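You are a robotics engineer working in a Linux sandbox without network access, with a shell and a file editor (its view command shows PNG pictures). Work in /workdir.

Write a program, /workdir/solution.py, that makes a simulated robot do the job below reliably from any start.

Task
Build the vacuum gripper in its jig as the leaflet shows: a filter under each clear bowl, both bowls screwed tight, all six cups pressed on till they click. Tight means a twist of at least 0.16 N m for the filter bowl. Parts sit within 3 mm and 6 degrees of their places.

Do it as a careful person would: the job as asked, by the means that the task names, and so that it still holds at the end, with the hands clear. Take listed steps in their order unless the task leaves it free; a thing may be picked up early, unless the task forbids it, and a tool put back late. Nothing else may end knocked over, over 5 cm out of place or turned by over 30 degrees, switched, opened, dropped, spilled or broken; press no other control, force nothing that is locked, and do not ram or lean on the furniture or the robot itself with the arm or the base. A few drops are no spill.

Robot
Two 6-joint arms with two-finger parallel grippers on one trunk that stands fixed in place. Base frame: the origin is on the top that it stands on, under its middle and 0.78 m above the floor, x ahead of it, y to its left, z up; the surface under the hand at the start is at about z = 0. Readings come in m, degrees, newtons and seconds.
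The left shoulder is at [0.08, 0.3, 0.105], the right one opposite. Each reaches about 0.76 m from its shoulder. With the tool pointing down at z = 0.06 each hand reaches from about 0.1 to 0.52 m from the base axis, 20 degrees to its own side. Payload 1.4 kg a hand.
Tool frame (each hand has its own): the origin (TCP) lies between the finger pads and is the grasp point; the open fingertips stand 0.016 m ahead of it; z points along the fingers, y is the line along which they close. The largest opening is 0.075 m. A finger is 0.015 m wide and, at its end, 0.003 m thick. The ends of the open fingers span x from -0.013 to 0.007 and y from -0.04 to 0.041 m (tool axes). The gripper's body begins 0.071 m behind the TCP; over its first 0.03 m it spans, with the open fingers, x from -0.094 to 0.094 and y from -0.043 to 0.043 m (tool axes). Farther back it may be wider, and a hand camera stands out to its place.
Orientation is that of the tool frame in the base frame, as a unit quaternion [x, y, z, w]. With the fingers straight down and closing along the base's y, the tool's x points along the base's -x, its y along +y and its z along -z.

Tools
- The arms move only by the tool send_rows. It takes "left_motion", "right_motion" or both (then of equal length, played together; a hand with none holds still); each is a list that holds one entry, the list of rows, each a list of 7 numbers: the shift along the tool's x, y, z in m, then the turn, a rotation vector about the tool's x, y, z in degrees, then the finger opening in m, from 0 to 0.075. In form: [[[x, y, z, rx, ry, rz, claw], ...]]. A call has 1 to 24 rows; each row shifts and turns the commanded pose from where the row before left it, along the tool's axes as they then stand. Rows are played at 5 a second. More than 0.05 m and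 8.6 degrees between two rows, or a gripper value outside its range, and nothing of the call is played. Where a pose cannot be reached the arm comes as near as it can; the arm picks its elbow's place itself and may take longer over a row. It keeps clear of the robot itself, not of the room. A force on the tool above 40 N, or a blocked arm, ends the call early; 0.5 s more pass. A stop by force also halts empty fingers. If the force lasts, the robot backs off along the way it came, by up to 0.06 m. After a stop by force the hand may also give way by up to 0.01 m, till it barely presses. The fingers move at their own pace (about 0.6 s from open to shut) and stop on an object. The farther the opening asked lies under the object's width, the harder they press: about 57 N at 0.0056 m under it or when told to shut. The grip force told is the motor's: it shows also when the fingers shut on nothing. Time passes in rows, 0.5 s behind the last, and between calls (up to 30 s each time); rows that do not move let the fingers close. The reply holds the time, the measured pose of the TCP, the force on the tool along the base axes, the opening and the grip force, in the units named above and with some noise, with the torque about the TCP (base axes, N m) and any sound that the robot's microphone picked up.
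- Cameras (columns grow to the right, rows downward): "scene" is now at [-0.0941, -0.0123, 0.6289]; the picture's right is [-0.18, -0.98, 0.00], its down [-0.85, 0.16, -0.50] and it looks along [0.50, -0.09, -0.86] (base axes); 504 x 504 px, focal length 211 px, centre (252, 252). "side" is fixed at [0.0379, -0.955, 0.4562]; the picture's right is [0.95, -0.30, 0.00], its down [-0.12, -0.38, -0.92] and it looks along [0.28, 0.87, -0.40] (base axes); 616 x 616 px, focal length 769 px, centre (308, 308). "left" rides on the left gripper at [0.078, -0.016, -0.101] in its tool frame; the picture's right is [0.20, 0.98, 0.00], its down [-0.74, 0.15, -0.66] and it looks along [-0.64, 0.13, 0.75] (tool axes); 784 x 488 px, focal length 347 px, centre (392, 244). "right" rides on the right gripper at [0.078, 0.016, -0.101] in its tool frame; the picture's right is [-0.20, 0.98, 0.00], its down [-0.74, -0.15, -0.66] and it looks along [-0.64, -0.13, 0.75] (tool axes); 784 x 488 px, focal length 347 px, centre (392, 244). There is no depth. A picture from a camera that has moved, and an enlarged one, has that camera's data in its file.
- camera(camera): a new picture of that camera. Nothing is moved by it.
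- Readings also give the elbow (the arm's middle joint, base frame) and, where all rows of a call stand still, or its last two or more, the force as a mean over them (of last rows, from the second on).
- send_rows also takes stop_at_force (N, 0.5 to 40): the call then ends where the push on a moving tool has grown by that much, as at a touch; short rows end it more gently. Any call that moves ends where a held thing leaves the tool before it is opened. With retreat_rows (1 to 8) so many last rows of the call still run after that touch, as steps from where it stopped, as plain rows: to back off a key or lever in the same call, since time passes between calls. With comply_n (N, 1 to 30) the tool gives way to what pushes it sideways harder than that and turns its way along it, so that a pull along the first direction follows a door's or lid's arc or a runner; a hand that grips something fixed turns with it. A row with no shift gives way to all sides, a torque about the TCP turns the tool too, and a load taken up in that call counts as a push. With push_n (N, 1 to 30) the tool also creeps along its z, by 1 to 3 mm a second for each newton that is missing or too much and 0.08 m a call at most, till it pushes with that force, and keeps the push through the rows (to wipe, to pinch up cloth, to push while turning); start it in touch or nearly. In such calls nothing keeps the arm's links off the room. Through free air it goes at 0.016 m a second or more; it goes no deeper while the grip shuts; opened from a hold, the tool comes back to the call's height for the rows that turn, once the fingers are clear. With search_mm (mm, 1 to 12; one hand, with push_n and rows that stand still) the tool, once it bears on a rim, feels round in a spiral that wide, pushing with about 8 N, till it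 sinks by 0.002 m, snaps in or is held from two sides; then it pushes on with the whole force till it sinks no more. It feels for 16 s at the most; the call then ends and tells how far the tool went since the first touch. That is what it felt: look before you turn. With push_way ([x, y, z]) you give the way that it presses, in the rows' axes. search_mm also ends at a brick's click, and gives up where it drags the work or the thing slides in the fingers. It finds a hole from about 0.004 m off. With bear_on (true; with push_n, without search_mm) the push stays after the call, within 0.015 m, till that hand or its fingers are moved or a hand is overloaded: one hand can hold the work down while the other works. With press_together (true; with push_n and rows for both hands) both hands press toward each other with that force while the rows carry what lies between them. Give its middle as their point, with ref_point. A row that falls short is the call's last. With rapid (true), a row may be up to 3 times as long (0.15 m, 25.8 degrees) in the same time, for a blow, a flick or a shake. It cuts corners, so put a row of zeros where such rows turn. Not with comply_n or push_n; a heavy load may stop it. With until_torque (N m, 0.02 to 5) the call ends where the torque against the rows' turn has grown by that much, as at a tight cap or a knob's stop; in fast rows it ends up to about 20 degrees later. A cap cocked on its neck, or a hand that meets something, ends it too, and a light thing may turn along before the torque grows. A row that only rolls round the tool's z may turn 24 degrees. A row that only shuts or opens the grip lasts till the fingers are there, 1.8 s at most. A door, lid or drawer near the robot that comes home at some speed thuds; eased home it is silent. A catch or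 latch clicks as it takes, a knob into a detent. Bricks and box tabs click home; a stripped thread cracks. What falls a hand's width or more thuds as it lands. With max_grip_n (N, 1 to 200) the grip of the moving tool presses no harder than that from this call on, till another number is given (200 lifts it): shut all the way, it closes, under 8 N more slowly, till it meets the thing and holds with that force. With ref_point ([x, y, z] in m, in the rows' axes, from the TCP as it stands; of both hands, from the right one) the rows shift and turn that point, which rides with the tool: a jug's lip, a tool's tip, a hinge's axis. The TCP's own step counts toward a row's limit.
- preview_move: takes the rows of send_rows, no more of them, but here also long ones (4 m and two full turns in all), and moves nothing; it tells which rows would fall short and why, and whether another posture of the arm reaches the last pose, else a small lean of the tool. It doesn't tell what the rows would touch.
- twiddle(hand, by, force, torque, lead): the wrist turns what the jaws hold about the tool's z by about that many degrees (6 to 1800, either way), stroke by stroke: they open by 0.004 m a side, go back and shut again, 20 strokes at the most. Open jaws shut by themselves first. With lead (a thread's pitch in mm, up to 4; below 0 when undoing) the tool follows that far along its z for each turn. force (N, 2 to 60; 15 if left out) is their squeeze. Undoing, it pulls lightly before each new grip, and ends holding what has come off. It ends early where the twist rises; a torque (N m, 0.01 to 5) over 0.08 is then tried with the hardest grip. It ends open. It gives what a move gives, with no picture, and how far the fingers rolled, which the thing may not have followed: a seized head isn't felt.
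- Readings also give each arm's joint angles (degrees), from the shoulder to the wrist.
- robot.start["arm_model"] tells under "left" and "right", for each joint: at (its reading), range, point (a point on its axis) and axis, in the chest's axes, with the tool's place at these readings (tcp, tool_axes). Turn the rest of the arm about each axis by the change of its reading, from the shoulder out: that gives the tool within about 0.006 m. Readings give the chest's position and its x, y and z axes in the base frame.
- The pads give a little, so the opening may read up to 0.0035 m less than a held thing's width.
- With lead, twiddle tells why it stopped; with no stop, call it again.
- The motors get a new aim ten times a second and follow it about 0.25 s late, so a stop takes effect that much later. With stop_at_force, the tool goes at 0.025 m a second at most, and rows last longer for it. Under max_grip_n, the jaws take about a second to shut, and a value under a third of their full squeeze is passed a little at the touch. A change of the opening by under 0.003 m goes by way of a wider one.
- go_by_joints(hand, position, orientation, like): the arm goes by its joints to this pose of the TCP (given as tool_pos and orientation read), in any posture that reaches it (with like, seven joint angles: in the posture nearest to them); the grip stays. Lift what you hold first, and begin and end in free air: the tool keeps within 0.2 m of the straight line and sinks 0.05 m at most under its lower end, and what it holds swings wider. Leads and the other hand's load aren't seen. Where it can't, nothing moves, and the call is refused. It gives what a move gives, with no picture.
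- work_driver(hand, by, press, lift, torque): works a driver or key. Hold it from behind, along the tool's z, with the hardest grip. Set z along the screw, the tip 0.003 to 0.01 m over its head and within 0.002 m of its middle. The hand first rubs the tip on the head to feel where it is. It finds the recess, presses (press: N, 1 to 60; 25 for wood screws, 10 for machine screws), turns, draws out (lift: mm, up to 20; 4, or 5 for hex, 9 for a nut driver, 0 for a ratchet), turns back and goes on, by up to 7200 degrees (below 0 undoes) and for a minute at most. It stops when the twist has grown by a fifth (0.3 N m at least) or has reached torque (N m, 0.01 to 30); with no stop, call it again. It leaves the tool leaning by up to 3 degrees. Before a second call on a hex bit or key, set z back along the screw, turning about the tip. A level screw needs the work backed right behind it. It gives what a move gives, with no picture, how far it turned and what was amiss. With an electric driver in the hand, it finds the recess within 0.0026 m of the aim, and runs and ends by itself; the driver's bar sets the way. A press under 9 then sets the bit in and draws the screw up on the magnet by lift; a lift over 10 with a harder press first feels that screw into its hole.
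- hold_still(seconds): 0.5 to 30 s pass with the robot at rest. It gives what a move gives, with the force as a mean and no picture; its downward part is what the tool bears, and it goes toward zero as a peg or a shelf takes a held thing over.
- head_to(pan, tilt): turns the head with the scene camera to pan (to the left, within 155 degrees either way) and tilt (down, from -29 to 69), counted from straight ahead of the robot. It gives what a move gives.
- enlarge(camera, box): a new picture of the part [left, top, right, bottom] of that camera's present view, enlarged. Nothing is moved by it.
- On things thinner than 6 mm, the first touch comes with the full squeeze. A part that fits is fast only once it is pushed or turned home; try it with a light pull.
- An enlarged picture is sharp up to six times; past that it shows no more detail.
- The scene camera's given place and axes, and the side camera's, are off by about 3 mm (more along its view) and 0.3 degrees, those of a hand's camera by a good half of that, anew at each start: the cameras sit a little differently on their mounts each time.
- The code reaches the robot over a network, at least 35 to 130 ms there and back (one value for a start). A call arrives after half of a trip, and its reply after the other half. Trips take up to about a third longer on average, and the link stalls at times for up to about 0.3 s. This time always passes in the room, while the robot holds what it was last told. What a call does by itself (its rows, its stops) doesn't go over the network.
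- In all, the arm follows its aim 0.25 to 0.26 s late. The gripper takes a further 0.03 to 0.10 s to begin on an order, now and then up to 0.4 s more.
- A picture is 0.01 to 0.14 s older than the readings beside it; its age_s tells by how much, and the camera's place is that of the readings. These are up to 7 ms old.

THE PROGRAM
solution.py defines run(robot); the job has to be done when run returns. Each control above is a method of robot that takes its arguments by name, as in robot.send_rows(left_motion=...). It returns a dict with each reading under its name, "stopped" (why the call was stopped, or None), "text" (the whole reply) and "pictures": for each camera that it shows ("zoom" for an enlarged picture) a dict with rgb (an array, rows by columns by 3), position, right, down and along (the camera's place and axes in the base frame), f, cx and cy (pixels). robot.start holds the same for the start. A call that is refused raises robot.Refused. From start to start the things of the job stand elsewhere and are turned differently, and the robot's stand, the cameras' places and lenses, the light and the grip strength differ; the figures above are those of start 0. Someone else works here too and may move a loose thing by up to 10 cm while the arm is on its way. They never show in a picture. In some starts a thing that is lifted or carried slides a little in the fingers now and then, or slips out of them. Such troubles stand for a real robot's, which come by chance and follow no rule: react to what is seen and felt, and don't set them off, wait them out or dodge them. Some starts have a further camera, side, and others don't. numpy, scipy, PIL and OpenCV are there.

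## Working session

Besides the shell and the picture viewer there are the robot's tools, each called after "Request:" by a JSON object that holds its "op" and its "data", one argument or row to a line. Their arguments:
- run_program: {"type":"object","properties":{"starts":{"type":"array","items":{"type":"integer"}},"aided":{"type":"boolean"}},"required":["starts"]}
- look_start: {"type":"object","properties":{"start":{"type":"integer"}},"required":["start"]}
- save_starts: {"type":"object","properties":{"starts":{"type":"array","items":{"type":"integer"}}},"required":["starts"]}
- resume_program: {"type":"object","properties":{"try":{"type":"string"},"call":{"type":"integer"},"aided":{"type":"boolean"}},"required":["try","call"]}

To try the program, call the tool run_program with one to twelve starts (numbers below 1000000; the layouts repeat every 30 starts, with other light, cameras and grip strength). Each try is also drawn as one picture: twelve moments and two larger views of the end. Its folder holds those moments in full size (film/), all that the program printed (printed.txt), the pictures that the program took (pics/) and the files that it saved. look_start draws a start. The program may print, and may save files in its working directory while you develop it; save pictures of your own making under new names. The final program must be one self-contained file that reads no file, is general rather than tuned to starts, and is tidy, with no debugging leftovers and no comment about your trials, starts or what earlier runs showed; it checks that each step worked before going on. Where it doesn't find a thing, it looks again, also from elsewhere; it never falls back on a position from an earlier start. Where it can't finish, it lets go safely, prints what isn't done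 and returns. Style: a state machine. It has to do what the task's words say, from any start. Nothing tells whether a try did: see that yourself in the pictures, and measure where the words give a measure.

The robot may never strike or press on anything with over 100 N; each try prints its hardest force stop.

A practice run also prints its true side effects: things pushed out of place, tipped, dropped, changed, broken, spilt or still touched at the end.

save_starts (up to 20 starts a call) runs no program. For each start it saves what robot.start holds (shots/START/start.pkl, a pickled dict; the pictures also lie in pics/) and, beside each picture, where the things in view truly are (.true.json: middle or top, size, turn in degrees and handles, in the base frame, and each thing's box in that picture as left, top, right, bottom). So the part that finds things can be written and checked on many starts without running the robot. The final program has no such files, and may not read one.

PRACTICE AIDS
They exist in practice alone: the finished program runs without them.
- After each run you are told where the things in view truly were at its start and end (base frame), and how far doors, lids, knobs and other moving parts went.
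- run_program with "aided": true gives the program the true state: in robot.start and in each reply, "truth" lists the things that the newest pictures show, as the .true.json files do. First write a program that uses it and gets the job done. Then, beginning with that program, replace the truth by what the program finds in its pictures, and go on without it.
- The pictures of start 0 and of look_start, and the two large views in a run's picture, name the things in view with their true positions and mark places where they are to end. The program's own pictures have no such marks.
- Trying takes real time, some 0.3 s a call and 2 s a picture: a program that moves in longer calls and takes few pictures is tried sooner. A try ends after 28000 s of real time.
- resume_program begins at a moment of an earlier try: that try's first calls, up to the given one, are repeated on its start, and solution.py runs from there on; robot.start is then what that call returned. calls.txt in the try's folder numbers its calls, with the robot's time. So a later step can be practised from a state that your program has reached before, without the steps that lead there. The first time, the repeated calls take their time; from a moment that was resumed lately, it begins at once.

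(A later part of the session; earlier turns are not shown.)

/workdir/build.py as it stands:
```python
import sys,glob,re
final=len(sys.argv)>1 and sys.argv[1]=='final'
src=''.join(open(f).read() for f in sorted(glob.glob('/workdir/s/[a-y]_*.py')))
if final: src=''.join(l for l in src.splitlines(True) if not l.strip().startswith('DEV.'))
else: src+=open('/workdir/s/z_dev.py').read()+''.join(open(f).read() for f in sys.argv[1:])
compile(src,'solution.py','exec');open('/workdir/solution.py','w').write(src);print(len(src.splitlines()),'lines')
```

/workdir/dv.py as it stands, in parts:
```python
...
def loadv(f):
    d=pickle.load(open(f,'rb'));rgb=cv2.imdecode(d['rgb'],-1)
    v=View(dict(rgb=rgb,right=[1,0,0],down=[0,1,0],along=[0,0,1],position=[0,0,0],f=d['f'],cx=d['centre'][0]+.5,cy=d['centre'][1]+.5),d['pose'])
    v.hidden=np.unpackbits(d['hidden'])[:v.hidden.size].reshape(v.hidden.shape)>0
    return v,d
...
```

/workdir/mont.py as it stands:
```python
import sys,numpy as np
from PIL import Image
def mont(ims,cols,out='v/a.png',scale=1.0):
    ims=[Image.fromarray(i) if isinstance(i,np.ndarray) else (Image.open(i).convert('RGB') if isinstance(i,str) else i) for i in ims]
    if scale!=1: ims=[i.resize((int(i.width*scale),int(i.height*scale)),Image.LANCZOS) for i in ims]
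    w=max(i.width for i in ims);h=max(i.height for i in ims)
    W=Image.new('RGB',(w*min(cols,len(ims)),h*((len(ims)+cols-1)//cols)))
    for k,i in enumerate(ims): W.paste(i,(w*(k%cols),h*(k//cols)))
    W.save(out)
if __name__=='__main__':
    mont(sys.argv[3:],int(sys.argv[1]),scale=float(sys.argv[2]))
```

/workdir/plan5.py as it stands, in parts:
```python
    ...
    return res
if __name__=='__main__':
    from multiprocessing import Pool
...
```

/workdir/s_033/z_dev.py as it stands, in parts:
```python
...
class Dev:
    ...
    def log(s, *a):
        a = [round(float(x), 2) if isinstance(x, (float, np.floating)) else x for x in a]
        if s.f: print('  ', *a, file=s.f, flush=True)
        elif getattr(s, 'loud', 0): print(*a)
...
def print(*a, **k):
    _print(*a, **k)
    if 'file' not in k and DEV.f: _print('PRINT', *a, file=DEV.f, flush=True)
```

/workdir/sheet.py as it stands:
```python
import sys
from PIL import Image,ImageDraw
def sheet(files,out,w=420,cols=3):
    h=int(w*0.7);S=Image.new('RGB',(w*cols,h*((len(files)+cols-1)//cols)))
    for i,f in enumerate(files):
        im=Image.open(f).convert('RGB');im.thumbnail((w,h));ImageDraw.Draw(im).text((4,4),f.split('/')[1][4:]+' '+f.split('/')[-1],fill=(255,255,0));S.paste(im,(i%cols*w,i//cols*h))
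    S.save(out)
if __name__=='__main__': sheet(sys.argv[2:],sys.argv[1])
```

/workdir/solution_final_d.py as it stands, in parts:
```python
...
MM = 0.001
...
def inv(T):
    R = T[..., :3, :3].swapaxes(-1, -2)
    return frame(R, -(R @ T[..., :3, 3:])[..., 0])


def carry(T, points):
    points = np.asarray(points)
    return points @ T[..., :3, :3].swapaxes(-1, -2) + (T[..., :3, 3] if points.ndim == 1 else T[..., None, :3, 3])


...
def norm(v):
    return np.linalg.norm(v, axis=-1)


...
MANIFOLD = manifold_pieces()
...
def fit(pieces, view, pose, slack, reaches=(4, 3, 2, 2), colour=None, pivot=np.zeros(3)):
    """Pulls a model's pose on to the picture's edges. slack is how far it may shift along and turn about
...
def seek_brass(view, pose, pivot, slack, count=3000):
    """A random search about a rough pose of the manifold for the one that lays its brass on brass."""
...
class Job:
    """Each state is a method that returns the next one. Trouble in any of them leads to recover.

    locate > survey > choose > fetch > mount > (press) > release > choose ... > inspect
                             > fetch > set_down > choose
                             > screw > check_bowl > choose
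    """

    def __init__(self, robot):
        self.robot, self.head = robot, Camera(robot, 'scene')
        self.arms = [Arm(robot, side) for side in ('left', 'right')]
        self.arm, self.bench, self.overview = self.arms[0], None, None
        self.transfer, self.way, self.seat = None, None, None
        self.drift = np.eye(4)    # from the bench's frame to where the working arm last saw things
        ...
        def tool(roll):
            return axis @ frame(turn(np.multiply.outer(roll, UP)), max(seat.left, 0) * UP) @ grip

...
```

Request:
{"op": "run_program", "data": {
  "starts": [210,211,213,214,215,216,217,225,229,231,237,239]
}}

```text
start 210: the program ran to its end; ended at 926 s after 552 calls; force stops 0; side effects: none; picture: runs/033_start210/film.png
truly, at the start (base frame, m): filter middle [0.395, 0.058, 0.023], turned -29.0 degrees; filter middle [0.39, -0.496, 0.023], turned 119.0 degrees; filter bowl middle [0.289, 0.048, 0.031], turned 50.0 degrees; filter bowl middle [0.379, -0.441, 0.031], turned 47.0 degrees; large bellows cup middle [0.375, 0.225, 0.026], turned -90.0 degrees; small bellows cup middle [0.24, 0.152, 0.026], turned 124.0 degrees; large bellows cup middle [0.375, 0.145, 0.026], turned -90.0 degrees; large bellows cup middle [0.296, 0.145, 0.026], turned 81.0 degrees; small bellows cup middle [0.258, -0.286, 0.026], turned -168.0 degrees; large bellows cup middle [0.435, -0.362, 0.026], turned 119.0 degrees; gripper manifold middle [0.324, -0.12, 0.046], turned -90.0 degrees; letter m middle [0.561, -0.188, 0.03], turned -98.0 degrees; gripper kit board middle [0.315, -0.12, 0.016], turned -90.0 degrees; gripper leaflet middle [0.55, 0.085, 0.133], turned -90.0 degrees; letter a middle [0.64, -0.464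, 0.072], turned -11.0 degrees; letter box middle [0.666, -0.483, 0.047], turned -102.0 degrees
truly, at the end (base frame, m): filter middle [0.314, -0.065, 0.063], turned -60.0 degrees; filter middle [0.315, -0.173, 0.063], turned -166.0 degrees; filter bowl middle [0.315, -0.065, 0.061], turned 6.0 degrees; filter bowl middle [0.315, -0.173, 0.061], turned 106.0 degrees; large bellows cup middle [0.279, -0.011, 0.09], turned -119.0 degrees; small bellows cup middle [0.351, -0.119, 0.09], turned -41.0 degrees; large bellows cup middle [0.351, -0.011, 0.09], turned -106.0 degrees; large bellows cup middle [0.351, -0.227, 0.09], turned 65.0 degrees; small bellows cup middle [0.279, -0.119, 0.09], turned -79.0 degrees; large bellows cup middle [0.279, -0.227, 0.09], turned 147.0 degrees
A filter is on.
A filter is on.
A bowl is on.
screw: the right camera does not make out the manifold
The bowl stops at a twist of 0.47 N m.
A bowl is on.
The bowl stops at a twist of 0.38 N m.
fetch: the small cup is not where it was seen
A small cup is on and has clicked.
A small cup is on and has clicked.
A large cup is on and has clicked.
A large cup is on and has clicked.
A large cup is on and has clicked.
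A large cup is on and has clicked.
The gripper is built.

start 211: the program ran to its end; ended at 791 s after 500 calls; force stops 0; side effects: none; picture: runs/033_start211/film.png
truly, at the start (base frame, m): filter middle [0.274, 0.055, 0.023], turned -77.0 degrees; filter middle [0.287, -0.338, 0.023], turned -86.0 degrees; filter bowl middle [0.152, -0.176, 0.031], turned -14.0 degrees; filter bowl middle [0.382, -0.244, 0.031], turned -90.0 degrees; large bellows cup middle [0.325, 0.225, 0.026], turned -90.0 degrees; small bellows cup middle [0.198, 0.224, 0.026], turned -153.0 degrees; large bellows cup middle [0.325, 0.145, 0.026], turned -90.0 degrees; large bellows cup middle [0.204, 0.148, 0.026], turned 171.0 degrees; small bellows cup middle [0.361, -0.502, 0.026], turned -19.0 degrees; large bellows cup middle [0.368, -0.325, 0.026], turned -17.0 degrees; letter m middle [0.511, -0.188, 0.03], turned -98.0 degrees; letter r middle [0.591, -0.404, 0.072], turned -101.0 degrees; gripper leaflet middle [0.5, 0.085, 0.133], turned -90.0 degrees; gripper manifold middle [0.274, -0.12, 0.046], turned -90.0 degrees; gripper kit board middle [0.265, -0.12, 0.016], turned -90.0 degrees; letter a middle [0.59, -0.464, 0.072], turned -11.0 degrees
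truly, at the end (base frame, m): filter middle [0.264, -0.067, 0.063], turned -121.0 degrees; filter middle [0.264, -0.175, 0.063], turned -85.0 degrees; filter bowl middle [0.264, -0.066, 0.061], turned -98.0 degrees; filter bowl middle [0.264, -0.174, 0.061], turned -61.0 degrees; large bellows cup middle [0.3, -0.012, 0.09], turned -121.0 degrees; small bellows cup middle [0.3, -0.12, 0.09], turned 177.0 degrees; large bellows cup middle [0.228, -0.012, 0.09], turned -120.0 degrees; large bellows cup middle [0.228, -0.228, 0.09], turned 127.0 degrees; small bellows cup middle [0.228, -0.12, 0.09], turned 71.0 degrees; large bellows cup middle [0.3, -0.228, 0.09], turned 13.0 degrees
A filter is on.
A filter is on.
A bowl is on.
The bowl stops at a twist of 0.46 N m.
A bowl is on.
The bowl stops at a twist of 0.32 N m.
A small cup is on and has clicked.
A small cup is on and has clicked.
A large cup is on and has clicked.
A large cup is on and has clicked.
A large cup is on and has clicked.
A large cup is on and has clicked.
The gripper is built.

start 213: the program ran to its end; ended at 808 s after 527 calls; force stops 0; side effects: none; picture: runs/033_start213/film.png
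truly, at the start (base frame, m): filter middle [0.428, -0.059, 0.023], turned -125.0 degrees; filter middle [0.346, -0.384, 0.023], turned -32.0 degrees; filter bowl middle [0.2, -0.116, 0.031], turned -176.0 degrees; filter bowl middle [0.427, -0.399, 0.031], turned -60.0 degrees; large bellows cup middle [0.375, 0.175, 0.026], turned -90.0 degrees; small bellows cup middle [0.295, 0.095, 0.026], turned -90.0 degrees; large bellows cup middle [0.375, 0.095, 0.026], turned -90.0 degrees; large bellows cup middle [0.295, 0.175, 0.026], turned -90.0 degrees; small bellows cup middle [0.444, -0.244, 0.026], turned -95.0 degrees; large bellows cup middle [0.436, -0.291, 0.026], turned 94.0 degrees; gripper manifold middle [0.324, -0.17, 0.046], turned -90.0 degrees; gripper kit board middle [0.315, -0.17, 0.016], turned -90.0 degrees; letter m middle [0.561, -0.238, 0.03], turned -98.0 degrees; letter r middle [0.641, -0.454, 0.072], turned -101.0 degrees; gripper leaflet middle [0.55, 0.035, 0.133], turned -90.0 degrees; letter a middle [0.64, -0.514, 0.072], turned -11.0 degrees
truly, at the end (base frame, m): filter middle [0.314, -0.116, 0.063], turned -109.0 degrees; filter middle [0.314, -0.224, 0.063], turned 31.0 degrees; filter bowl middle [0.314, -0.116, 0.061], turned 124.0 degrees; filter bowl middle [0.314, -0.224, 0.061], turned -1.0 degrees; large bellows cup middle [0.35, -0.062, 0.09], turned -105.0 degrees; small bellows cup middle [0.278, -0.17, 0.09], turned -135.0 degrees; large bellows cup middle [0.278, -0.062, 0.09], turned -119.0 degrees; large bellows cup middle [0.35, -0.278, 0.09], turned -119.0 degrees; small bellows cup middle [0.35, -0.17, 0.09], turned -125.0 degrees; large bellows cup middle [0.278, -0.278, 0.09], turned 109.0 degrees
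A filter is on.
A filter is on.
A bowl is on.
The bowl stops at a twist of 0.47 N m.
A bowl is on.
The bowl stops at a twist of 0.55 N m.
A small cup is on and has clicked.
A small cup is on and has clicked.
A large cup is on and has clicked.
A large cup is on and has clicked.
A large cup is on and has clicked.
A large cup is on and has clicked.
The gripper is built.

start 214: the program ran to its end; ended at 897 s after 568 calls; force stops 0; side effects: none; picture: runs/033_start214/film.png
truly, at the start (base frame, m): filter middle [0.354, 0.148, 0.023], turned -43.0 degrees; filter middle [0.425, -0.028, 0.023], turned -114.0 degrees; filter bowl middle [0.401, 0.166, 0.031], turned 14.0 degrees; filter bowl middle [0.432, -0.152, 0.031], turned 91.0 degrees; large bellows cup middle [0.375, 0.325, 0.026], turned -90.0 degrees; small bellows cup middle [0.292, 0.271, 0.026], turned 177.0 degrees; large bellows cup middle [0.375, 0.245, 0.026], turned -90.0 degrees; large bellows cup middle [0.295, 0.325, 0.026], turned -90.0 degrees; small bellows cup middle [0.363, -0.274, 0.026], turned -95.0 degrees; large bellows cup middle [0.47, -0.324, 0.016], turned -114.0 degrees; gripper leaflet middle [0.55, 0.185, 0.133], turned -90.0 degrees; letter r middle [0.641, -0.304, 0.072], turned -101.0 degrees; letter a middle [0.64, -0.364, 0.072], turned -11.0 degrees; letter m middle [0.561, -0.088, 0.03], turned -98.0 degrees; letter box middle [0.666, -0.383, 0.047], turned -102.0 degrees; capital letter s middle [0.692, -0.318, 0.072], turned -105.0 degrees
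truly, at the end (base frame, m): filter middle [0.315, 0.034, 0.063], turned -28.0 degrees; filter middle [0.314, -0.074, 0.063], turned -114.0 degrees; filter bowl middle [0.315, 0.034, 0.061], turned -1.0 degrees; filter bowl middle [0.314, -0.074, 0.061], turned 105.0 degrees; large bellows cup middle [0.279, 0.088, 0.09], turned -121.0 degrees; small bellows cup middle [0.351, -0.02, 0.09], turned 161.0 degrees; large bellows cup middle [0.351, 0.088, 0.09], turned -135.0 degrees; large bellows cup middle [0.278, -0.128, 0.09], turned -165.0 degrees; small bellows cup middle [0.279, -0.02, 0.09], turned -66.0 degrees; large bellows cup middle [0.35, -0.128, 0.09], turned -91.0 degrees
A filter is on.
A filter is on.
A bowl is on.
The bowl stops at a twist of 0.55 N m.
A bowl is on.
The bowl stops at a twist of 0.40 N m.
A small cup is on and has clicked.
A small cup is on and has clicked.
A large cup is on and has clicked.
A large cup is on and has clicked.
A large cup is on and has clicked.
A large cup is on and has clicked.
The gripper is built.

start 215: the program ran to its end; ended at 783 s after 485 calls; force stops 0; side effects: none; picture: runs/033_start215/film.png
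truly, at the start (base frame, m): filter middle [0.434, -0.149, 0.023], turned 10.0 degrees; filter middle [0.419, -0.187, 0.023], turned -138.0 degrees; filter bowl middle [0.208, 0.026, 0.031], turned -72.0 degrees; filter bowl middle [0.519, -0.369, 0.022], turned -24.0 degrees; large bellows cup middle [0.375, 0.225, 0.026], turned -90.0 degrees; small bellows cup middle [0.33, 0.151, 0.026], turned -175.0 degrees; large bellows cup middle [0.375, 0.145, 0.026], turned -90.0 degrees; large bellows cup middle [0.277, 0.189, 0.026], turned -151.0 degrees; small bellows cup middle [0.476, -0.206, 0.017], turned -15.0 degrees; large bellows cup middle [0.543, -0.268, 0.017], turned -172.0 degrees; gripper manifold middle [0.324, -0.12, 0.046], turned -90.0 degrees; letter m middle [0.561, -0.188, 0.03], turned -98.0 degrees; gripper kit board middle [0.315, -0.12, 0.016], turned -90.0 degrees; gripper leaflet middle [0.55, 0.085, 0.133], turned -90.0 degrees; letter r middle [0.641, -0.404, 0.072], turned -101.0 degrees; letter a middle [0.64, -0.464, 0.072], turned -11.0 degrees
truly, at the end (base frame, m): filter middle [0.314, -0.065, 0.063], turned 53.0 degrees; filter middle [0.314, -0.173, 0.063], turned -108.0 degrees; filter bowl middle [0.315, -0.066, 0.061], turned -74.0 degrees; filter bowl middle [0.314, -0.174, 0.061], turned 19.0 degrees; large bellows cup middle [0.351, -0.012, 0.09], turned -121.0 degrees; small bellows cup middle [0.35, -0.12, 0.09], turned 155.0 degrees; large bellows cup middle [0.35, -0.228, 0.09], turned -91.0 degrees; large bellows cup middle [0.279, -0.012, 0.09], turned 163.0 degrees; small bellows cup middle [0.278, -0.12, 0.09], turned 0.0 degrees; large bellows cup middle [0.278, -0.228, 0.09], turned -156.0 degrees
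A filter is on.
A filter is on.
A bowl is on.
The bowl stops at a twist of 0.40 N m.
A bowl is on.
The bowl stops at a twist of 0.37 N m.
A small cup is on and has clicked.
A small cup is on and has clicked.
A large cup is on and has clicked.
A large cup is on and has clicked.
A large cup is on and has clicked.
A large cup is on and has clicked.
The gripper is built.

start 216: the program ran to its end; ended at 820 s after 505 calls; force stops 0; side effects: none; picture: runs/033_start216/film.png
truly, at the start (base frame, m): filter middle [0.27, 0.039, 0.023], turned 171.0 degrees; filter middle [0.361, -0.435, 0.023], turned -61.0 degrees; filter bowl middle [0.367, 0.089, 0.031], turned -124.0 degrees; filter bowl middle [0.294, -0.473, 0.031], turned -124.0 degrees; large bellows cup middle [0.325, 0.225, 0.026], turned -90.0 degrees; small bellows cup middle [0.254, 0.167, 0.026], turned 90.0 degrees; large bellows cup middle [0.325, 0.145, 0.026], turned -90.0 degrees; large bellows cup middle [0.197, 0.157, 0.026], turned 124.0 degrees; small bellows cup middle [0.201, -0.378, 0.026], turned -16.0 degrees; large bellows cup middle [0.394, -0.224, 0.026], turned 137.0 degrees; gripper leaflet middle [0.502, 0.085, 0.133], turned -91.0 degrees; letter a middle [0.59, -0.464, 0.072], turned -11.0 degrees; letter r middle [0.591, -0.404, 0.072], turned -101.0 degrees; letter w middle [0.609, -0.534, 0.072], turned -101.0 degrees; gripper manifold middle [0.274, -0.12, 0.046], turned -90.0 degrees; letter box middle [0.616, -0.483, 0.047], turned -102.0 degrees
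truly, at the end (base frame, m): filter middle [0.264, -0.066, 0.063], turned 111.0 degrees; filter middle [0.264, -0.174, 0.063], turned -15.0 degrees; filter bowl middle [0.264, -0.066, 0.061], turned -137.0 degrees; filter bowl middle [0.264, -0.174, 0.061], turned -49.0 degrees; large bellows cup middle [0.228, -0.012, 0.09], turned -121.0 degrees; small bellows cup middle [0.3, -0.12, 0.09], turned 76.0 degrees; large bellows cup middle [0.3, -0.228, 0.09], turned -89.0 degrees; large bellows cup middle [0.228, -0.228, 0.09], turned 80.0 degrees; small bellows cup middle [0.228, -0.12, 0.09], turned 14.0 degrees; large bellows cup middle [0.3, -0.012, 0.09], turned 77.0 degrees
A filter is on.
A filter is on.
A bowl is on.
The bowl stops at a twist of 0.35 N m.
A bowl is on.
The bowl stops at a twist of 0.34 N m.
A small cup is on and has clicked.
A small cup is on and has clicked.
A large cup is on and has clicked.
A large cup is on and has clicked.
A large cup is on and has clicked.
A large cup is on and has clicked.
The gripper is built.

start 217: the program ran to its end; ended at 732 s after 479 calls; force stops 0; side effects: none; picture: runs/033_start217/film.png
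truly, at the start (base frame, m): filter middle [0.258, 0.103, 0.023], turned 107.0 degrees; filter middle [0.285, -0.439, 0.023], turned 50.0 degrees; filter bowl middle [0.26, 0.216, 0.031], turned 180.0 degrees; filter bowl middle [0.446, -0.184, 0.022], turned -8.0 degrees; large bellows cup middle [0.325, 0.275, 0.026], turned -90.0 degrees; small bellows cup middle [0.215, 0.195, 0.026], turned -70.0 degrees; large bellows cup middle [0.325, 0.195, 0.026], turned -90.0 degrees; large bellows cup middle [0.194, 0.279, 0.026], turned 17.0 degrees; small bellows cup middle [0.259, -0.362, 0.026], turned 135.0 degrees; large bellows cup middle [0.264, -0.255, 0.026], turned -142.0 degrees; gripper leaflet middle [0.5, 0.135, 0.133], turned -90.0 degrees; letter r middle [0.591, -0.354, 0.072], turned -101.0 degrees; letter m middle [0.511, -0.138, 0.03], turned -98.0 degrees; letter a middle [0.59, -0.414, 0.072], turned -11.0 degrees; capital letter s middle [0.642, -0.368, 0.072], turned -105.0 degrees; letter box middle [0.616, -0.433, 0.047], turned -102.0 degrees
truly, at the end (base frame, m): filter middle [0.265, -0.016, 0.063], turned 64.0 degrees; filter middle [0.265, -0.124, 0.063], turned 139.0 degrees; filter bowl middle [0.265, -0.016, 0.061], turned 165.0 degrees; filter bowl middle [0.265, -0.124, 0.061], turned 10.0 degrees; large bellows cup middle [0.229, 0.038, 0.09], turned -135.0 degrees; small bellows cup middle [0.301, -0.07, 0.09], turned -100.0 degrees; large bellows cup middle [0.301, -0.178, 0.09], turned -104.0 degrees; large bellows cup middle [0.301, 0.038, 0.09], turned -58.0 degrees; small bellows cup middle [0.229, -0.07, 0.09], turned 164.0 degrees; large bellows cup middle [0.229, -0.178, 0.09], turned -112.0 degrees
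A filter is on.
A filter is on.
A bowl is on.
The bowl stops at a twist of 0.33 N m.
A bowl is on.
The bowl stops at a twist of 0.42 N m.
A small cup is on and has clicked.
A small cup is on and has clicked.
A large cup is on and has clicked.
A large cup is on and has clicked.
A large cup is on and has clicked.
A large cup is on and has clicked.
The gripper is built.

start 225: the program ran to its end; ended at 854 s after 528 calls; force stops 0; side effects: none; picture: runs/033_start225/film.png
truly, at the start (base frame, m): filter middle [0.363, 0.034, 0.023], turned -168.0 degrees; filter middle [0.259, -0.441, 0.023], turned 111.0 degrees; filter bowl middle [0.368, -0.084, 0.031], turned 97.0 degrees; filter bowl middle [0.391, -0.237, 0.031], turned -99.0 degrees; large bellows cup middle [0.325, 0.275, 0.026], turned -90.0 degrees; small bellows cup middle [0.227, 0.202, 0.026], turned -54.0 degrees; large bellows cup middle [0.325, 0.195, 0.026], turned -90.0 degrees; large bellows cup middle [0.268, 0.267, 0.026], turned 47.0 degrees; small bellows cup middle [0.416, -0.178, 0.011], turned -77.0 degrees; large bellows cup middle [0.388, -0.381, 0.026], turned 176.0 degrees; gripper leaflet middle [0.5, 0.135, 0.133], turned -90.0 degrees; letter r middle [0.591, -0.354, 0.072], turned -101.0 degrees; letter m middle [0.511, -0.138, 0.03], turned -98.0 degrees; letter a middle [0.59, -0.414, 0.072], turned -11.0 degrees; capital letter s middle [0.642, -0.368, 0.072], turned -105.0 degrees; letter box middle [0.616, -0.433, 0.047], turned -102.0 degrees
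truly, at the end (base frame, m): filter middle [0.265, -0.016, 0.063], turned 177.0 degrees; filter middle [0.264, -0.123, 0.063], turned -174.0 degrees; filter bowl middle [0.265, -0.015, 0.061], turned 112.0 degrees; filter bowl middle [0.265, -0.123, 0.061], turned -69.0 degrees; large bellows cup middle [0.229, 0.039, 0.09], turned -120.0 degrees; small bellows cup middle [0.229, -0.069, 0.09], turned -82.0 degrees; large bellows cup middle [0.3, -0.177, 0.09], turned -104.0 degrees; large bellows cup middle [0.301, 0.039, 0.09], turned -12.0 degrees; small bellows cup middle [0.301, -0.069, 0.09], turned 65.0 degrees; large bellows cup middle [0.228, -0.177, 0.09], turned -139.0 degrees
A filter is on.
A filter is on.
A bowl is on.
The bowl stops at a twist of 0.36 N m.
A bowl is on.
The bowl stops at a twist of 0.33 N m.
A small cup is on and has clicked.
A small cup is on and has clicked.
A large cup is on and has clicked.
A large cup is on and has clicked.
A large cup is on and has clicked.
A large cup is on and has clicked.
The gripper is built.

start 229: the program ran to its end; ended at 862 s after 525 calls; force stops 0; side effects: none; picture: runs/033_start229/film.png
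truly, at the start (base frame, m): filter middle [0.426, -0.068, 0.023], turned 90.0 degrees; filter middle [0.397, -0.384, 0.023], turned -82.0 degrees; filter bowl middle [0.229, 0.111, 0.031], turned -126.0 degrees; filter bowl middle [0.479, -0.284, 0.022], turned 158.0 degrees; large bellows cup middle [0.375, 0.175, 0.026], turned -90.0 degrees; small bellows cup middle [0.322, 0.126, 0.026], turned 38.0 degrees; large bellows cup middle [0.375, 0.095, 0.026], turned -90.0 degrees; large bellows cup middle [0.295, 0.175, 0.026], turned -90.0 degrees; small bellows cup middle [0.466, -0.443, 0.011], turned 87.0 degrees; large bellows cup middle [0.389, -0.492, 0.026], turned 25.0 degrees; gripper manifold middle [0.324, -0.17, 0.046], turned -90.0 degrees; gripper kit board middle [0.315, -0.17, 0.016], turned -90.0 degrees; letter m middle [0.561, -0.238, 0.03], turned -98.0 degrees; letter r middle [0.641, -0.454, 0.072], turned -101.0 degrees; gripper leaflet middle [0.55, 0.035, 0.133], turned -90.0 degrees; letter a middle [0.64, -0.514, 0.072], turned -11.0 degrees
truly, at the end (base frame, m): filter middle [0.314, -0.115, 0.063], turned 74.0 degrees; filter middle [0.314, -0.224, 0.063], turned -52.0 degrees; filter bowl middle [0.315, -0.223, 0.061], turned -173.0 degrees; filter bowl middle [0.315, -0.115, 0.061], turned 159.0 degrees; large bellows cup middle [0.351, -0.061, 0.09], turned -121.0 degrees; small bellows cup middle [0.279, -0.169, 0.09], turned -22.0 degrees; large bellows cup middle [0.279, -0.061, 0.09], turned -104.0 degrees; large bellows cup middle [0.35, -0.277, 0.09], turned -120.0 degrees; small bellows cup middle [0.351, -0.169, 0.09], turned 85.0 degrees; large bellows cup middle [0.278, -0.277, 0.09], turned 69.0 degrees
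A filter is on.
A filter is on.
A bowl is on.
The bowl stops at a twist of 0.33 N m.
A bowl is on.
The bowl stops at a twist of 0.34 N m.
A small cup is on and has clicked.
A small cup is on and has clicked.
A large cup is on and has clicked.
A large cup is on and has clicked.
A large cup is on and has clicked.
A large cup is on and has clicked.
The gripper is built.

start 231: the program ran to its end; ended at 1010 s after 642 calls; force stops 0; side effects: none; picture: runs/033_start231/film.png
truly, at the start (base frame, m): filter middle [0.474, -0.245, 0.009], turned 90.0 degrees; filter middle [0.265, -0.456, 0.023], turned -74.0 degrees; filter bowl middle [0.215, -0.105, 0.031], turned -146.0 degrees; filter bowl middle [0.389, -0.393, 0.031], turned 169.0 degrees; large bellows cup middle [0.375, 0.225, 0.026], turned -90.0 degrees; small bellows cup middle [0.262, 0.23, 0.026], turned -16.0 degrees; large bellows cup middle [0.375, 0.145, 0.026], turned -90.0 degrees; large bellows cup middle [0.242, 0.171, 0.026], turned -31.0 degrees; small bellows cup middle [0.282, -0.507, 0.026], turned 45.0 degrees; large bellows cup middle [0.474, -0.192, 0.017], turned -14.0 degrees; gripper manifold middle [0.324, -0.12, 0.046], turned -90.0 degrees; letter m middle [0.561, -0.188, 0.03], turned -98.0 degrees; gripper kit board middle [0.315, -0.12, 0.016], turned -90.0 degrees; gripper leaflet middle [0.55, 0.085, 0.133], turned -90.0 degrees; letter r middle [0.641, -0.404, 0.072], turned -101.0 degrees; letter a middle [0.64, -0.464, 0.072], turned -11.0 degrees
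truly, at the end (base frame, m): filter middle [0.315, -0.065, 0.063], turned 107.0 degrees; filter middle [0.315, -0.174, 0.063], turned 16.0 degrees; filter bowl middle [0.315, -0.065, 0.061], turned -130.0 degrees; filter bowl middle [0.315, -0.173, 0.061], turned -132.0 degrees; large bellows cup middle [0.351, -0.011, 0.09], turned -121.0 degrees; small bellows cup middle [0.351, -0.119, 0.09], turned -90.0 degrees; large bellows cup middle [0.279, -0.011, 0.09], turned -121.0 degrees; large bellows cup middle [0.279, -0.227, 0.09], turned -75.0 degrees; small bellows cup middle [0.279, -0.119, 0.09], turned 105.0 degrees; large bellows cup middle [0.351, -0.227, 0.09], turned 16.0 degrees
A filter is on.
mount: the right camera does not make out the manifold
mount: the right camera does not make out the manifold
mount: the right camera does not make out the manifold
A filter is on.
A bowl is on.
The bowl stops at a twist of 0.46 N m.
A bowl is on.
The bowl stops at a twist of 0.51 N m.
A small cup is on and has clicked.
A small cup is on and has clicked.
A large cup is on and has clicked.
A large cup is on and has clicked.
A large cup is on and has clicked.
A large cup is on and has clicked.
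The gripper is built.

start 237: the program ran to its end; ended at 963 s after 592 calls; force stops 0; side effects: none; picture: runs/033_start237/film.png
truly, at the start (base frame, m): filter middle [0.342, 0.167, 0.023], turned 134.0 degrees; filter middle [0.469, -0.142, 0.014], turned -41.0 degrees; filter bowl middle [0.212, -0.11, 0.031], turned -31.0 degrees; filter bowl middle [0.384, -0.395, 0.031], turned -85.0 degrees; large bellows cup middle [0.375, 0.325, 0.026], turned -90.0 degrees; small bellows cup middle [0.312, 0.235, 0.026], turned 47.0 degrees; large bellows cup middle [0.375, 0.245, 0.026], turned -90.0 degrees; large bellows cup middle [0.247, 0.338, 0.026], turned 144.0 degrees; small bellows cup middle [0.467, -0.321, 0.011], turned 99.0 degrees; large bellows cup middle [0.268, -0.277, 0.026], turned 122.0 degrees; gripper leaflet middle [0.55, 0.185, 0.133], turned -90.0 degrees; letter r middle [0.641, -0.304, 0.072], turned -101.0 degrees; letter a middle [0.64, -0.364, 0.072], turned -11.0 degrees; letter m middle [0.561, -0.088, 0.03], turned -98.0 degrees; letter box middle [0.666, -0.383, 0.047], turned -102.0 degrees; capital letter s middle [0.692, -0.318, 0.072], turned -105.0 degrees
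truly, at the end (base frame, m): filter middle [0.315, 0.034, 0.063], turned 118.0 degrees; filter middle [0.314, -0.073, 0.063], turned -26.0 degrees; filter bowl middle [0.315, 0.034, 0.061], turned -12.0 degrees; filter bowl middle [0.315, -0.074, 0.061], turned -27.0 degrees; large bellows cup middle [0.279, 0.088, 0.09], turned -121.0 degrees; small bellows cup middle [0.279, -0.02, 0.09], turned -28.0 degrees; large bellows cup middle [0.351, 0.088, 0.09], turned -135.0 degrees; large bellows cup middle [0.279, -0.128, 0.09], turned 39.0 degrees; small bellows cup middle [0.351, -0.02, 0.09], turned 94.0 degrees; large bellows cup middle [0.351, -0.128, 0.09], turned 166.0 degrees
A filter is on.
A filter is on.
fetch: the bowl is not where it was seen
A bowl is on.
The bowl stops at a twist of 0.53 N m.
A bowl is on.
The bowl stops at a twist of 0.56 N m.
A small cup is on and has clicked.
A small cup is on and has clicked.
A large cup is on and has clicked.
A large cup is on and has clicked.
A large cup is on and has clicked.
A large cup is on and has clicked.
The gripper is built.

start 239: the program ran to its end; ended at 952 s after 602 calls; force stops 0; side effects: none; picture: runs/033_start239/film.png
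truly, at the start (base frame, m): filter middle [0.386, -0.398, 0.023], turned 47.0 degrees; filter bowl middle [0.221, 0.114, 0.031], turned 101.0 degrees; filter bowl middle [0.283, -0.348, 0.031], turned 155.0 degrees; large bellows cup middle [0.375, 0.325, 0.026], turned -90.0 degrees; small bellows cup middle [0.246, 0.24, 0.026], turned -42.0 degrees; large bellows cup middle [0.375, 0.245, 0.026], turned -90.0 degrees; large bellows cup middle [0.32, 0.259, 0.026], turned -126.0 degrees; small bellows cup middle [0.353, -0.25, 0.026], turned 23.0 degrees; large bellows cup middle [0.426, -0.325, 0.026], turned -90.0 degrees; gripper leaflet middle [0.55, 0.185, 0.133], turned -90.0 degrees; letter r middle [0.641, -0.304, 0.072], turned -101.0 degrees; letter a middle [0.64, -0.364, 0.072], turned -11.0 degrees; letter m middle [0.561, -0.088, 0.03], turned -98.0 degrees; letter box middle [0.666, -0.383, 0.047], turned -102.0 degrees; capital letter s middle [0.692, -0.318, 0.072], turned -105.0 degrees; gripper manifold middle [0.324, -0.02, 0.046], turned -90.0 degrees
truly, at the end (base frame, m): filter middle [0.314, 0.034, 0.063], turned 5.0 degrees; filter middle [0.314, -0.074, 0.063], turned 96.0 degrees; filter bowl middle [0.314, 0.034, 0.061], turned 116.0 degrees; filter bowl middle [0.314, -0.074, 0.061], turned -146.0 degrees; large bellows cup middle [0.278, 0.088, 0.09], turned -120.0 degrees; small bellows cup middle [0.278, -0.02, 0.09], turned -116.0 degrees; large bellows cup middle [0.35, 0.088, 0.09], turned -135.0 degrees; large bellows cup middle [0.278, -0.128, 0.09], turned -170.0 degrees; small bellows cup middle [0.35, -0.02, 0.09], turned 38.0 degrees; large bellows cup middle [0.35, -0.128, 0.09], turned -60.0 degrees
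A filter is on.
fetch: the filter is not where it was seen
A filter is on.
A bowl is on.
The bowl stops at a twist of 0.35 N m.
A bowl is on.
The bowl stops at a twist of 0.60 N m.
A small cup is on and has clicked.
A small cup is on and has clicked.
A large cup is on and has clicked.
A large cup is on and has clicked.
A large cup is on and has clicked.
A large cup is on and has clicked.
The gripper is built.
```

```bash
cd /workdir; sed -n '/^class Camera/,$p' s/b_see.py; sed -n '/^def fit/,/^class Camera/p' s/b_see.py; ls runs/033_start231/pics | grep png | sed -n '14,48p' | tr '\n' ' '; echo;  ls runs/033_start210/pics | grep png | sed -n '14,40p' | tr '\n' ' '
```

```text
class Camera:
    def __init__(self, robot, name):
        self.robot, self.name = robot, name
        self.lens = View(robot.start['pictures'][name])

    def take(self, pose=None, centre=None, size=None):
        """A new view: the whole one, or one enlarged to show size on each side of a point."""
        if centre is None:
            return View(self.robot.camera(camera=self.name)['pictures'][self.name], pose)
        lens, point = self.lens, carry(inv(pose), centre)
        half = lens.size / 2 * np.clip(2 * lens.f * size / max(point[2], 0.02) / lens.size[1], 1 / 6, 1)
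        middle = np.clip(lens.pixels(point), half, lens.size - half)
        box = np.round([middle - half, middle + half]).astype(int).ravel().tolist()
        return View(self.robot.enlarge(camera=self.name, box=box)['pictures']['zoom'], pose)
def fit(pieces, view, pose, slack, reaches=(4, 3, 2, 2), colour=None, pivot=np.zeros(3)):
    """Pulls a model's pose on to the picture's edges. slack is how far it may shift along and turn about
    the base axes. Returns the pose, and which of the outline's points lie on an edge."""
    first, hits = pose, np.zeros(1, bool)
    for reach in reaches:
        line = outline(pieces, view, inv(view.pose) @ pose)
        if len(line.uv) < 20:
            break
        offsets, weights = nearest_edges(view, line, reach, colour)
        goals = (line.uv * line.normals).sum(1) + offsets
        for step in range(4):
            points, centre = carry(pose, line.points), carry(pose, pivot)
            seen = carry(inv(view.pose), points)
            miss = goals - (view.pixels(seen) * line.normals).sum(1)
            pull = view.f / seen[:, 2:] * np.c_[line.normals, -(line.normals * seen[:, :2]).sum(1) / seen[:, 2]] @ view.pose[:3, :3].T
            J = np.c_[pull, cross(points - centre, pull)]
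            scale = max(0.6, reach * 0.5 * 0.7 ** step)
            W, prior = weights / (1 + (miss / scale) ** 2), (2 * scale / np.asarray(slack)) ** 2
            back = np.r_[carry(first, pivot) - centre, gap(pose, first)[3:]]
            move = np.linalg.solve(J.T @ (J * W[:, None]) + np.diag(prior), J.T @ (W * miss) + prior * back)
            pose = frame(turn(move[3:]), centre + move[:3]) @ shifted(pose, -centre)
        hits = (weights > 0) & (np.abs(miss) < 1)
    return pose, hits


def seek_brass(view, pose, pivot, slack, count=3000):
    """A random search about a rough pose of the manifold for the one that lays its brass on brass."""
    points = carry(pose, [piece.corners.mean(0) for piece in MANIFOLD if piece.stuff == 'brass']) - pivot
    size = view.f * 0.007 / norm(points + pivot - view.pose[:3, 3]).min()
    brass = cv2.morphologyEx(tint(view.rgb, 'brass'), cv2.MORPH_TOPHAT, brush(int(5 * size) + 3))
    tries, spread = RANDOM.normal(size=(count, 6)), 0.35 * np.minimum(1, np.repeat([0.01, 0.1], 3) / slack)
    for step, blur in enumerate((1.3, 1.0, 0.7, 0.5, 0.4, 0.3)):
        moves = frame(turn(tries[:, 3:] * slack[3:]), pivot + tries[:, :3] * slack[:3])
        uv = view.project(carry(moves, points))
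        seen = view.at(cv2.GaussianBlur(brass, (0, 0), blur * size), uv) * view.shows(uv)
        best = np.argsort(0.03 * (tries ** 2).sum(1) - np.sqrt(seen + 0.01).sum(1))[:100]
        tries = (tries[best, None] + RANDOM.normal(size=(100, 30, 6)) * np.linspace(0, 1.5, 30)[:, None] * spread * 0.65 ** step).reshape(-1, 6)
    return moves[best[0]] @ shifted(pose, -pivot)


class Camera:
033_left.png 037_left.png 049_right.png 053_right.png 058_right.png 061_right.png 066_zoom.png 076_zoom.png 077_right.png 086_zoom.png 087_right.png 109_zoom.png 113_zoom.png 123_zoom.png 142_zoom.png 153_zoom.png 154_right.png 156_zoom.png 161_zoom.png 177_zoom.png 190_zoom.png 191_right.png 193_zoom.png 197_zoom.png 215_zoom.png 227_zoom.png 228_right.png 230_zoom.png 234_zoom.png 251_zoom.png 261_zoom.png 262_right.png 278_zoom.png 281_zoom.png 290_zoom.png 
035_left.png 039_left.png 051_right.png 055_right.png 059_right.png 064_right.png 068_right.png 072_zoom.png 083_zoom.png 084_right.png 104_zoom.png 108_zoom.png 120_zoom.png 121_right.png 129_zoom.png 131_right.png 152_zoom.png 155_zoom.png 165_zoom.png 166_right.png 185_zoom.png 189_right.png 198_zoom.png 199_zoom.png 200_zoom.png 201_zoom.png 207_right.png 
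```

```bash
cd /workdir && python sheet.py v/a.png runs/033_start231/pics/{087,154,191,228,262}_right.png runs/033_start210/pics/{166,189,207}_right.png runs/033_start210/pics/121_right.png
```

```text
(no output)
```

View /workdir/v/a.png

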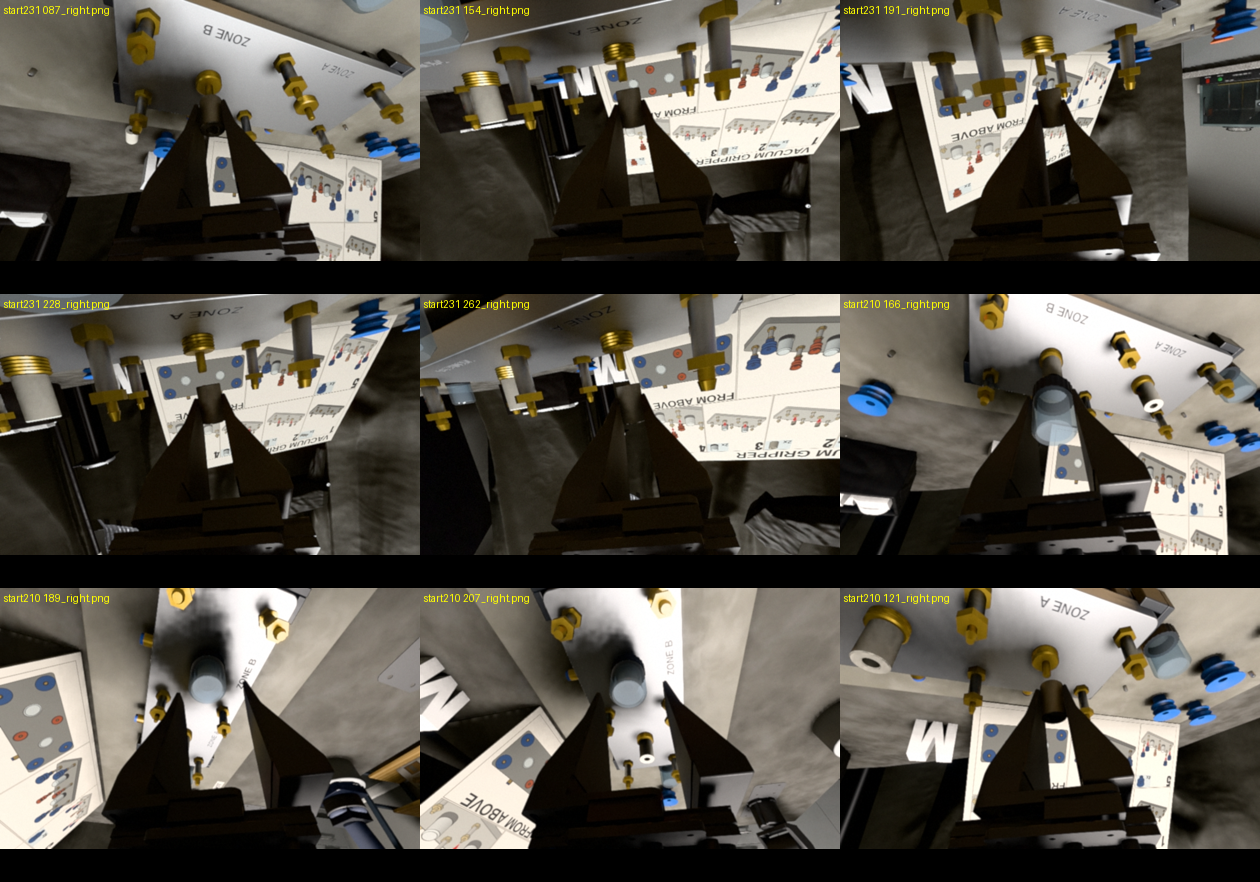

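```bash
cd /workdir && cat > sight_test.py <<'EOF'
from dv import *
import re
def items():
    out=[]
    for lg in sorted(glob.glob('runs/02[0178]_*/log.txt')+glob.glob('runs/03[0-9]_*/log.txt')):
        if len(sys.argv)>2 and sys.argv[2] not in lg: continue
        st=''
        for l in open(lg):
            if l.startswith('=='): st=l.split()[1]
            m=re.match(r'\s+sight (d\d+) .* (\d+) ([\d.]+)$',l)
            if m and st in('mount','screw','check_bowl'): out.append((os.path.dirname(lg),m[1],st,int(m[2]),float(m[3])))
    return out
def one(it):
    v,d=loadv(f'{it[0]}/{it[1]}_sight.pkl');pose,tool=d['prior'],d['tool'];piv=carry(inv(pose),tool[:3,3]);res=[]
    a,h=fit(MANIFOLD,v,pose,np.repeat([0.002,0.01],3),(8,6,4,3,2,2),'brass',piv);res.append((a,h))
    sl=np.repeat([0.004,0.025],3)
    b,h=fit(MANIFOLD,v,pose,sl,(20,14,10,8,6,4,3,2,2),'brass',piv);res.append((b,h))
    s=seek_brass(v,pose,tool[:3,3],sl);b,h=fit(MANIFOLD,v,s,sl,(8,6,4,3,2,2),'brass',piv);res.append((b,h))
    return it,[(h.sum(),h.mean(),norm(carry(p,piv)-carry(a,piv))/MM,norm(carry(p,piv)-tool[:3,3])/MM) for p,h in res]
if __name__=='__main__':
    from multiprocessing import Pool
    cv2.setNumThreads(1);I=items();print(len(I),np.percentile([i[4] for i in I],[0,1,5,25,50]))
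    I=sorted(I,key=lambda i:i[4])[:int(sys.argv[1])]
    with Pool(2) as P:
        for it,r in P.imap(one,I): print(it[0][5:],it[1],it[2][:5],' | '.join('%3d %.2f d%.1f e%.1f'%x for x in r))
EOF
OMP_NUM_THREADS=1 python sight_test.py 30; python build.py
```

```text
428 [0.06 0.34 0.4  0.49 0.58]
028_start129 d081 mount  33 0.06 d0.0 e2.2 | 210 0.37 d4.1 e4.8 | 208 0.36 d4.1 e4.8
021_start84 d106 mount  50 0.30 d0.0 e1.2 |  71 0.43 d4.4 e5.1 |  70 0.42 d4.7 e5.4
021_start90 d035 screw  89 0.31 d0.0 e0.9 |  90 0.32 d0.3 e0.9 |  86 0.31 d1.4 e1.0
021_start90 d037 check  90 0.31 d0.0 e0.8 |  88 0.31 d1.7 e2.1 |  87 0.31 d1.9 e2.3
030_start66 d095 mount 115 0.34 d0.0 e1.4 | 115 0.34 d0.1 e1.4 | 112 0.33 d0.8 e1.7
020_start76 d027 screw  99 0.35 d0.0 e0.8 | 100 0.36 d0.2 e0.8 |  98 0.35 d0.2 e0.9
021_start92 d037 check 103 0.35 d0.0 e0.6 | 101 0.34 d0.1 e0.7 | 101 0.35 d1.7 e1.2
030_start85 d055 screw  97 0.35 d0.0 e0.8 |  92 0.34 d0.2 e1.0 |  92 0.34 d0.4 e1.1
021_start84 d072 screw 125 0.37 d0.0 e1.9 | 130 0.38 d0.9 e2.3 | 134 0.40 d1.2 e2.3
021_start92 d035 screw 100 0.37 d0.0 e0.9 | 101 0.37 d0.1 e0.9 |  96 0.36 d1.9 e1.5
021_start128 d029 check 104 0.38 d0.0 e0.7 | 106 0.39 d0.1 e0.7 | 109 0.40 d0.1 e0.7
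021_start128 d035 screw 106 0.38 d0.0 e0.7 | 104 0.37 d0.2 e1.0 |  99 0.35 d1.4 e1.0
021_start90 d027 screw 127 0.38 d0.0 e1.1 | 129 0.38 d0.1 e1.1 | 129 0.38 d0.3 e1.2
027_start197 d028 screw 136 0.38 d0.0 e1.5 | 143 0.40 d0.3 e1.7 | 123 0.35 d2.7 e3.4
030_start61 d091 mount  49 0.38 d0.0 e1.7 |  48 0.38 d0.5 e1.3 |   5 0.03 d11.1 e10.6
020_start73 d029 check 129 0.39 d0.0 e2.1 | 129 0.39 d0.2 e2.2 | 126 0.38 d0.8 e2.0
020_start77 d028 screw 143 0.39 d0.0 e1.4 | 143 0.40 d0.5 e1.6 | 138 0.38 d1.0 e1.9
021_start90 d029 check 129 0.39 d0.0 e0.9 | 130 0.40 d0.3 e0.9 | 125 0.38 d0.3 e0.9
027_start197 d036 screw 112 0.39 d0.0 e1.7 | 110 0.38 d0.2 e1.9 | 111 0.39 d0.3 e2.0
031_start125 d048 mount 192 0.39 d0.0 e1.9 | 193 0.39 d0.1 e1.9 | 124 0.25 d1.0 e1.5
030_start66 d053 check 123 0.40 d0.0 e0.8 | 125 0.40 d0.2 e0.9 | 123 0.40 d0.1 e0.9
032_start156 d082 mount 210 0.40 d0.0 e1.3 | 214 0.41 d0.2 e1.5 | 216 0.41 d0.1 e1.5
020_start76 d029 check  99 0.41 d0.0 e1.4 |  98 0.42 d0.2 e1.5 |  97 0.41 d0.1 e1.4
020_start76 d035 screw 121 0.41 d0.0 e0.7 | 117 0.40 d0.2 e0.8 | 117 0.39 d0.3 e0.9
020_start77 d036 screw 119 0.41 d0.0 e1.3 | 120 0.42 d0.3 e1.6 | 100 0.35 d0.9 e1.9
020_start79 d040 screw 114 0.41 d0.0 e1.2 | 115 0.42 d0.2 e1.4 | 113 0.41 d0.3 e1.4
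020_start81 d039 check 115 0.41 d0.0 e1.1 | 114 0.40 d0.1 e1.2 |  98 0.36 d1.8 e1.0
021_start84 d074 check 135 0.41 d0.0 e0.8 | 137 0.41 d0.2 e0.9 | 129 0.40 d1.0 e1.5
027_start197 d050 mount 125 0.41 d0.0 e0.6 | 124 0.41 d0.3 e0.8 | 134 0.44 d0.8 e1.2
020_start79 d032 screw 133 0.42 d0.0 e1.0 | 129 0.40 d1.4 e2.2 | 128 0.40 d1.4 e2.2
1621 lines
```

Request:
{"op": "run_program", "data": {
  "starts": [231,210],
  "aided": true
}}

```text
start 231: the program ran to its end; ended at 880 s after 544 calls; force stops 0; side effects: none; picture: runs/034_start231/film.png
truly, at the start (base frame, m): filter middle [0.474, -0.245, 0.009], turned 90.0 degrees; filter middle [0.265, -0.456, 0.023], turned -74.0 degrees; filter bowl middle [0.215, -0.105, 0.031], turned -146.0 degrees; filter bowl middle [0.389, -0.393, 0.031], turned 169.0 degrees; large bellows cup middle [0.375, 0.225, 0.026], turned -90.0 degrees; small bellows cup middle [0.262, 0.23, 0.026], turned -16.0 degrees; large bellows cup middle [0.375, 0.145, 0.026], turned -90.0 degrees; large bellows cup middle [0.242, 0.171, 0.026], turned -31.0 degrees; small bellows cup middle [0.282, -0.507, 0.026], turned 45.0 degrees; large bellows cup middle [0.474, -0.192, 0.017], turned -14.0 degrees; gripper manifold middle [0.324, -0.12, 0.046], turned -90.0 degrees; letter m middle [0.561, -0.188, 0.03], turned -98.0 degrees; gripper kit board middle [0.315, -0.12, 0.016], turned -90.0 degrees; gripper leaflet middle [0.55, 0.085, 0.133], turned -90.0 degrees; letter r middle [0.641, -0.404, 0.072], turned -101.0 degrees; letter a middle [0.64, -0.464, 0.072], turned -11.0 degrees
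truly, at the end (base frame, m): filter middle [0.315, -0.066, 0.063], turned 123.0 degrees; filter middle [0.314, -0.174, 0.063], turned 17.0 degrees; filter bowl middle [0.314, -0.066, 0.061], turned -130.0 degrees; filter bowl middle [0.314, -0.174, 0.061], turned -132.0 degrees; large bellows cup middle [0.278, -0.012, 0.09], turned -135.0 degrees; small bellows cup middle [0.35, -0.12, 0.09], turned -91.0 degrees; large bellows cup middle [0.35, -0.012, 0.09], turned -105.0 degrees; large bellows cup middle [0.278, -0.228, 0.09], turned -82.0 degrees; small bellows cup middle [0.278, -0.12, 0.09], turned 105.0 degrees; large bellows cup middle [0.35, -0.228, 0.09], turned 15.0 degrees
A filter is on.
A filter is on.
A bowl is on.
The bowl stops at a twist of 0.34 N m.
A bowl is on.
The bowl stops at a twist of 0.56 N m.
A small cup is on and has clicked.
A small cup is on and has clicked.
fetch: the large cup is not where it was seen
A large cup is on and has clicked.
A large cup is on and has clicked.
A large cup is on and has clicked.
A large cup is on and has clicked.
The gripper is built.

start 210: the program ran to its end; ended at 910 s after 550 calls; force stops 0; side effects: none; picture: runs/034_start210/film.png
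truly, at the start (base frame, m): filter middle [0.395, 0.058, 0.023], turned -29.0 degrees; filter middle [0.39, -0.496, 0.023], turned 119.0 degrees; filter bowl middle [0.289, 0.048, 0.031], turned 50.0 degrees; filter bowl middle [0.379, -0.441, 0.031], turned 47.0 degrees; large bellows cup middle [0.375, 0.225, 0.026], turned -90.0 degrees; small bellows cup middle [0.24, 0.152, 0.026], turned 124.0 degrees; large bellows cup middle [0.375, 0.145, 0.026], turned -90.0 degrees; large bellows cup middle [0.296, 0.145, 0.026], turned 81.0 degrees; small bellows cup middle [0.258, -0.286, 0.026], turned -168.0 degrees; large bellows cup middle [0.435, -0.362, 0.026], turned 119.0 degrees; gripper manifold middle [0.324, -0.12, 0.046], turned -90.0 degrees; letter m middle [0.561, -0.188, 0.03], turned -98.0 degrees; gripper kit board middle [0.315, -0.12, 0.016], turned -90.0 degrees; gripper leaflet middle [0.55, 0.085, 0.133], turned -90.0 degrees; letter a middle [0.64, -0.464, 0.072], turned -11.0 degrees; letter box middle [0.666, -0.483, 0.047], turned -102.0 degrees
truly, at the end (base frame, m): filter middle [0.315, -0.066, 0.063], turned -59.0 degrees; filter middle [0.315, -0.173, 0.063], turned -165.0 degrees; filter bowl middle [0.315, -0.066, 0.061], turned 79.0 degrees; filter bowl middle [0.315, -0.174, 0.061], turned 76.0 degrees; large bellows cup middle [0.351, -0.012, 0.09], turned -121.0 degrees; small bellows cup middle [0.279, -0.12, 0.09], turned 94.0 degrees; large bellows cup middle [0.279, -0.012, 0.09], turned -106.0 degrees; large bellows cup middle [0.279, -0.228, 0.09], turned 50.0 degrees; small bellows cup middle [0.351, -0.12, 0.09], turned -80.0 degrees; large bellows cup middle [0.351, -0.228, 0.09], turned 161.0 degrees
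A filter is on.
fetch: the filter is not where it was seen
A filter is on.
A bowl is on.
The bowl stops at a twist of 0.56 N m.
A bowl is on.
The bowl stops at a twist of 0.59 N m.
A small cup is on and has clicked.
A small cup is on and has clicked.
A large cup is on and has clicked.
A large cup is on and has clicked.
A large cup is on and has clicked.
A large cup is on and has clicked.
The gripper is built.
```

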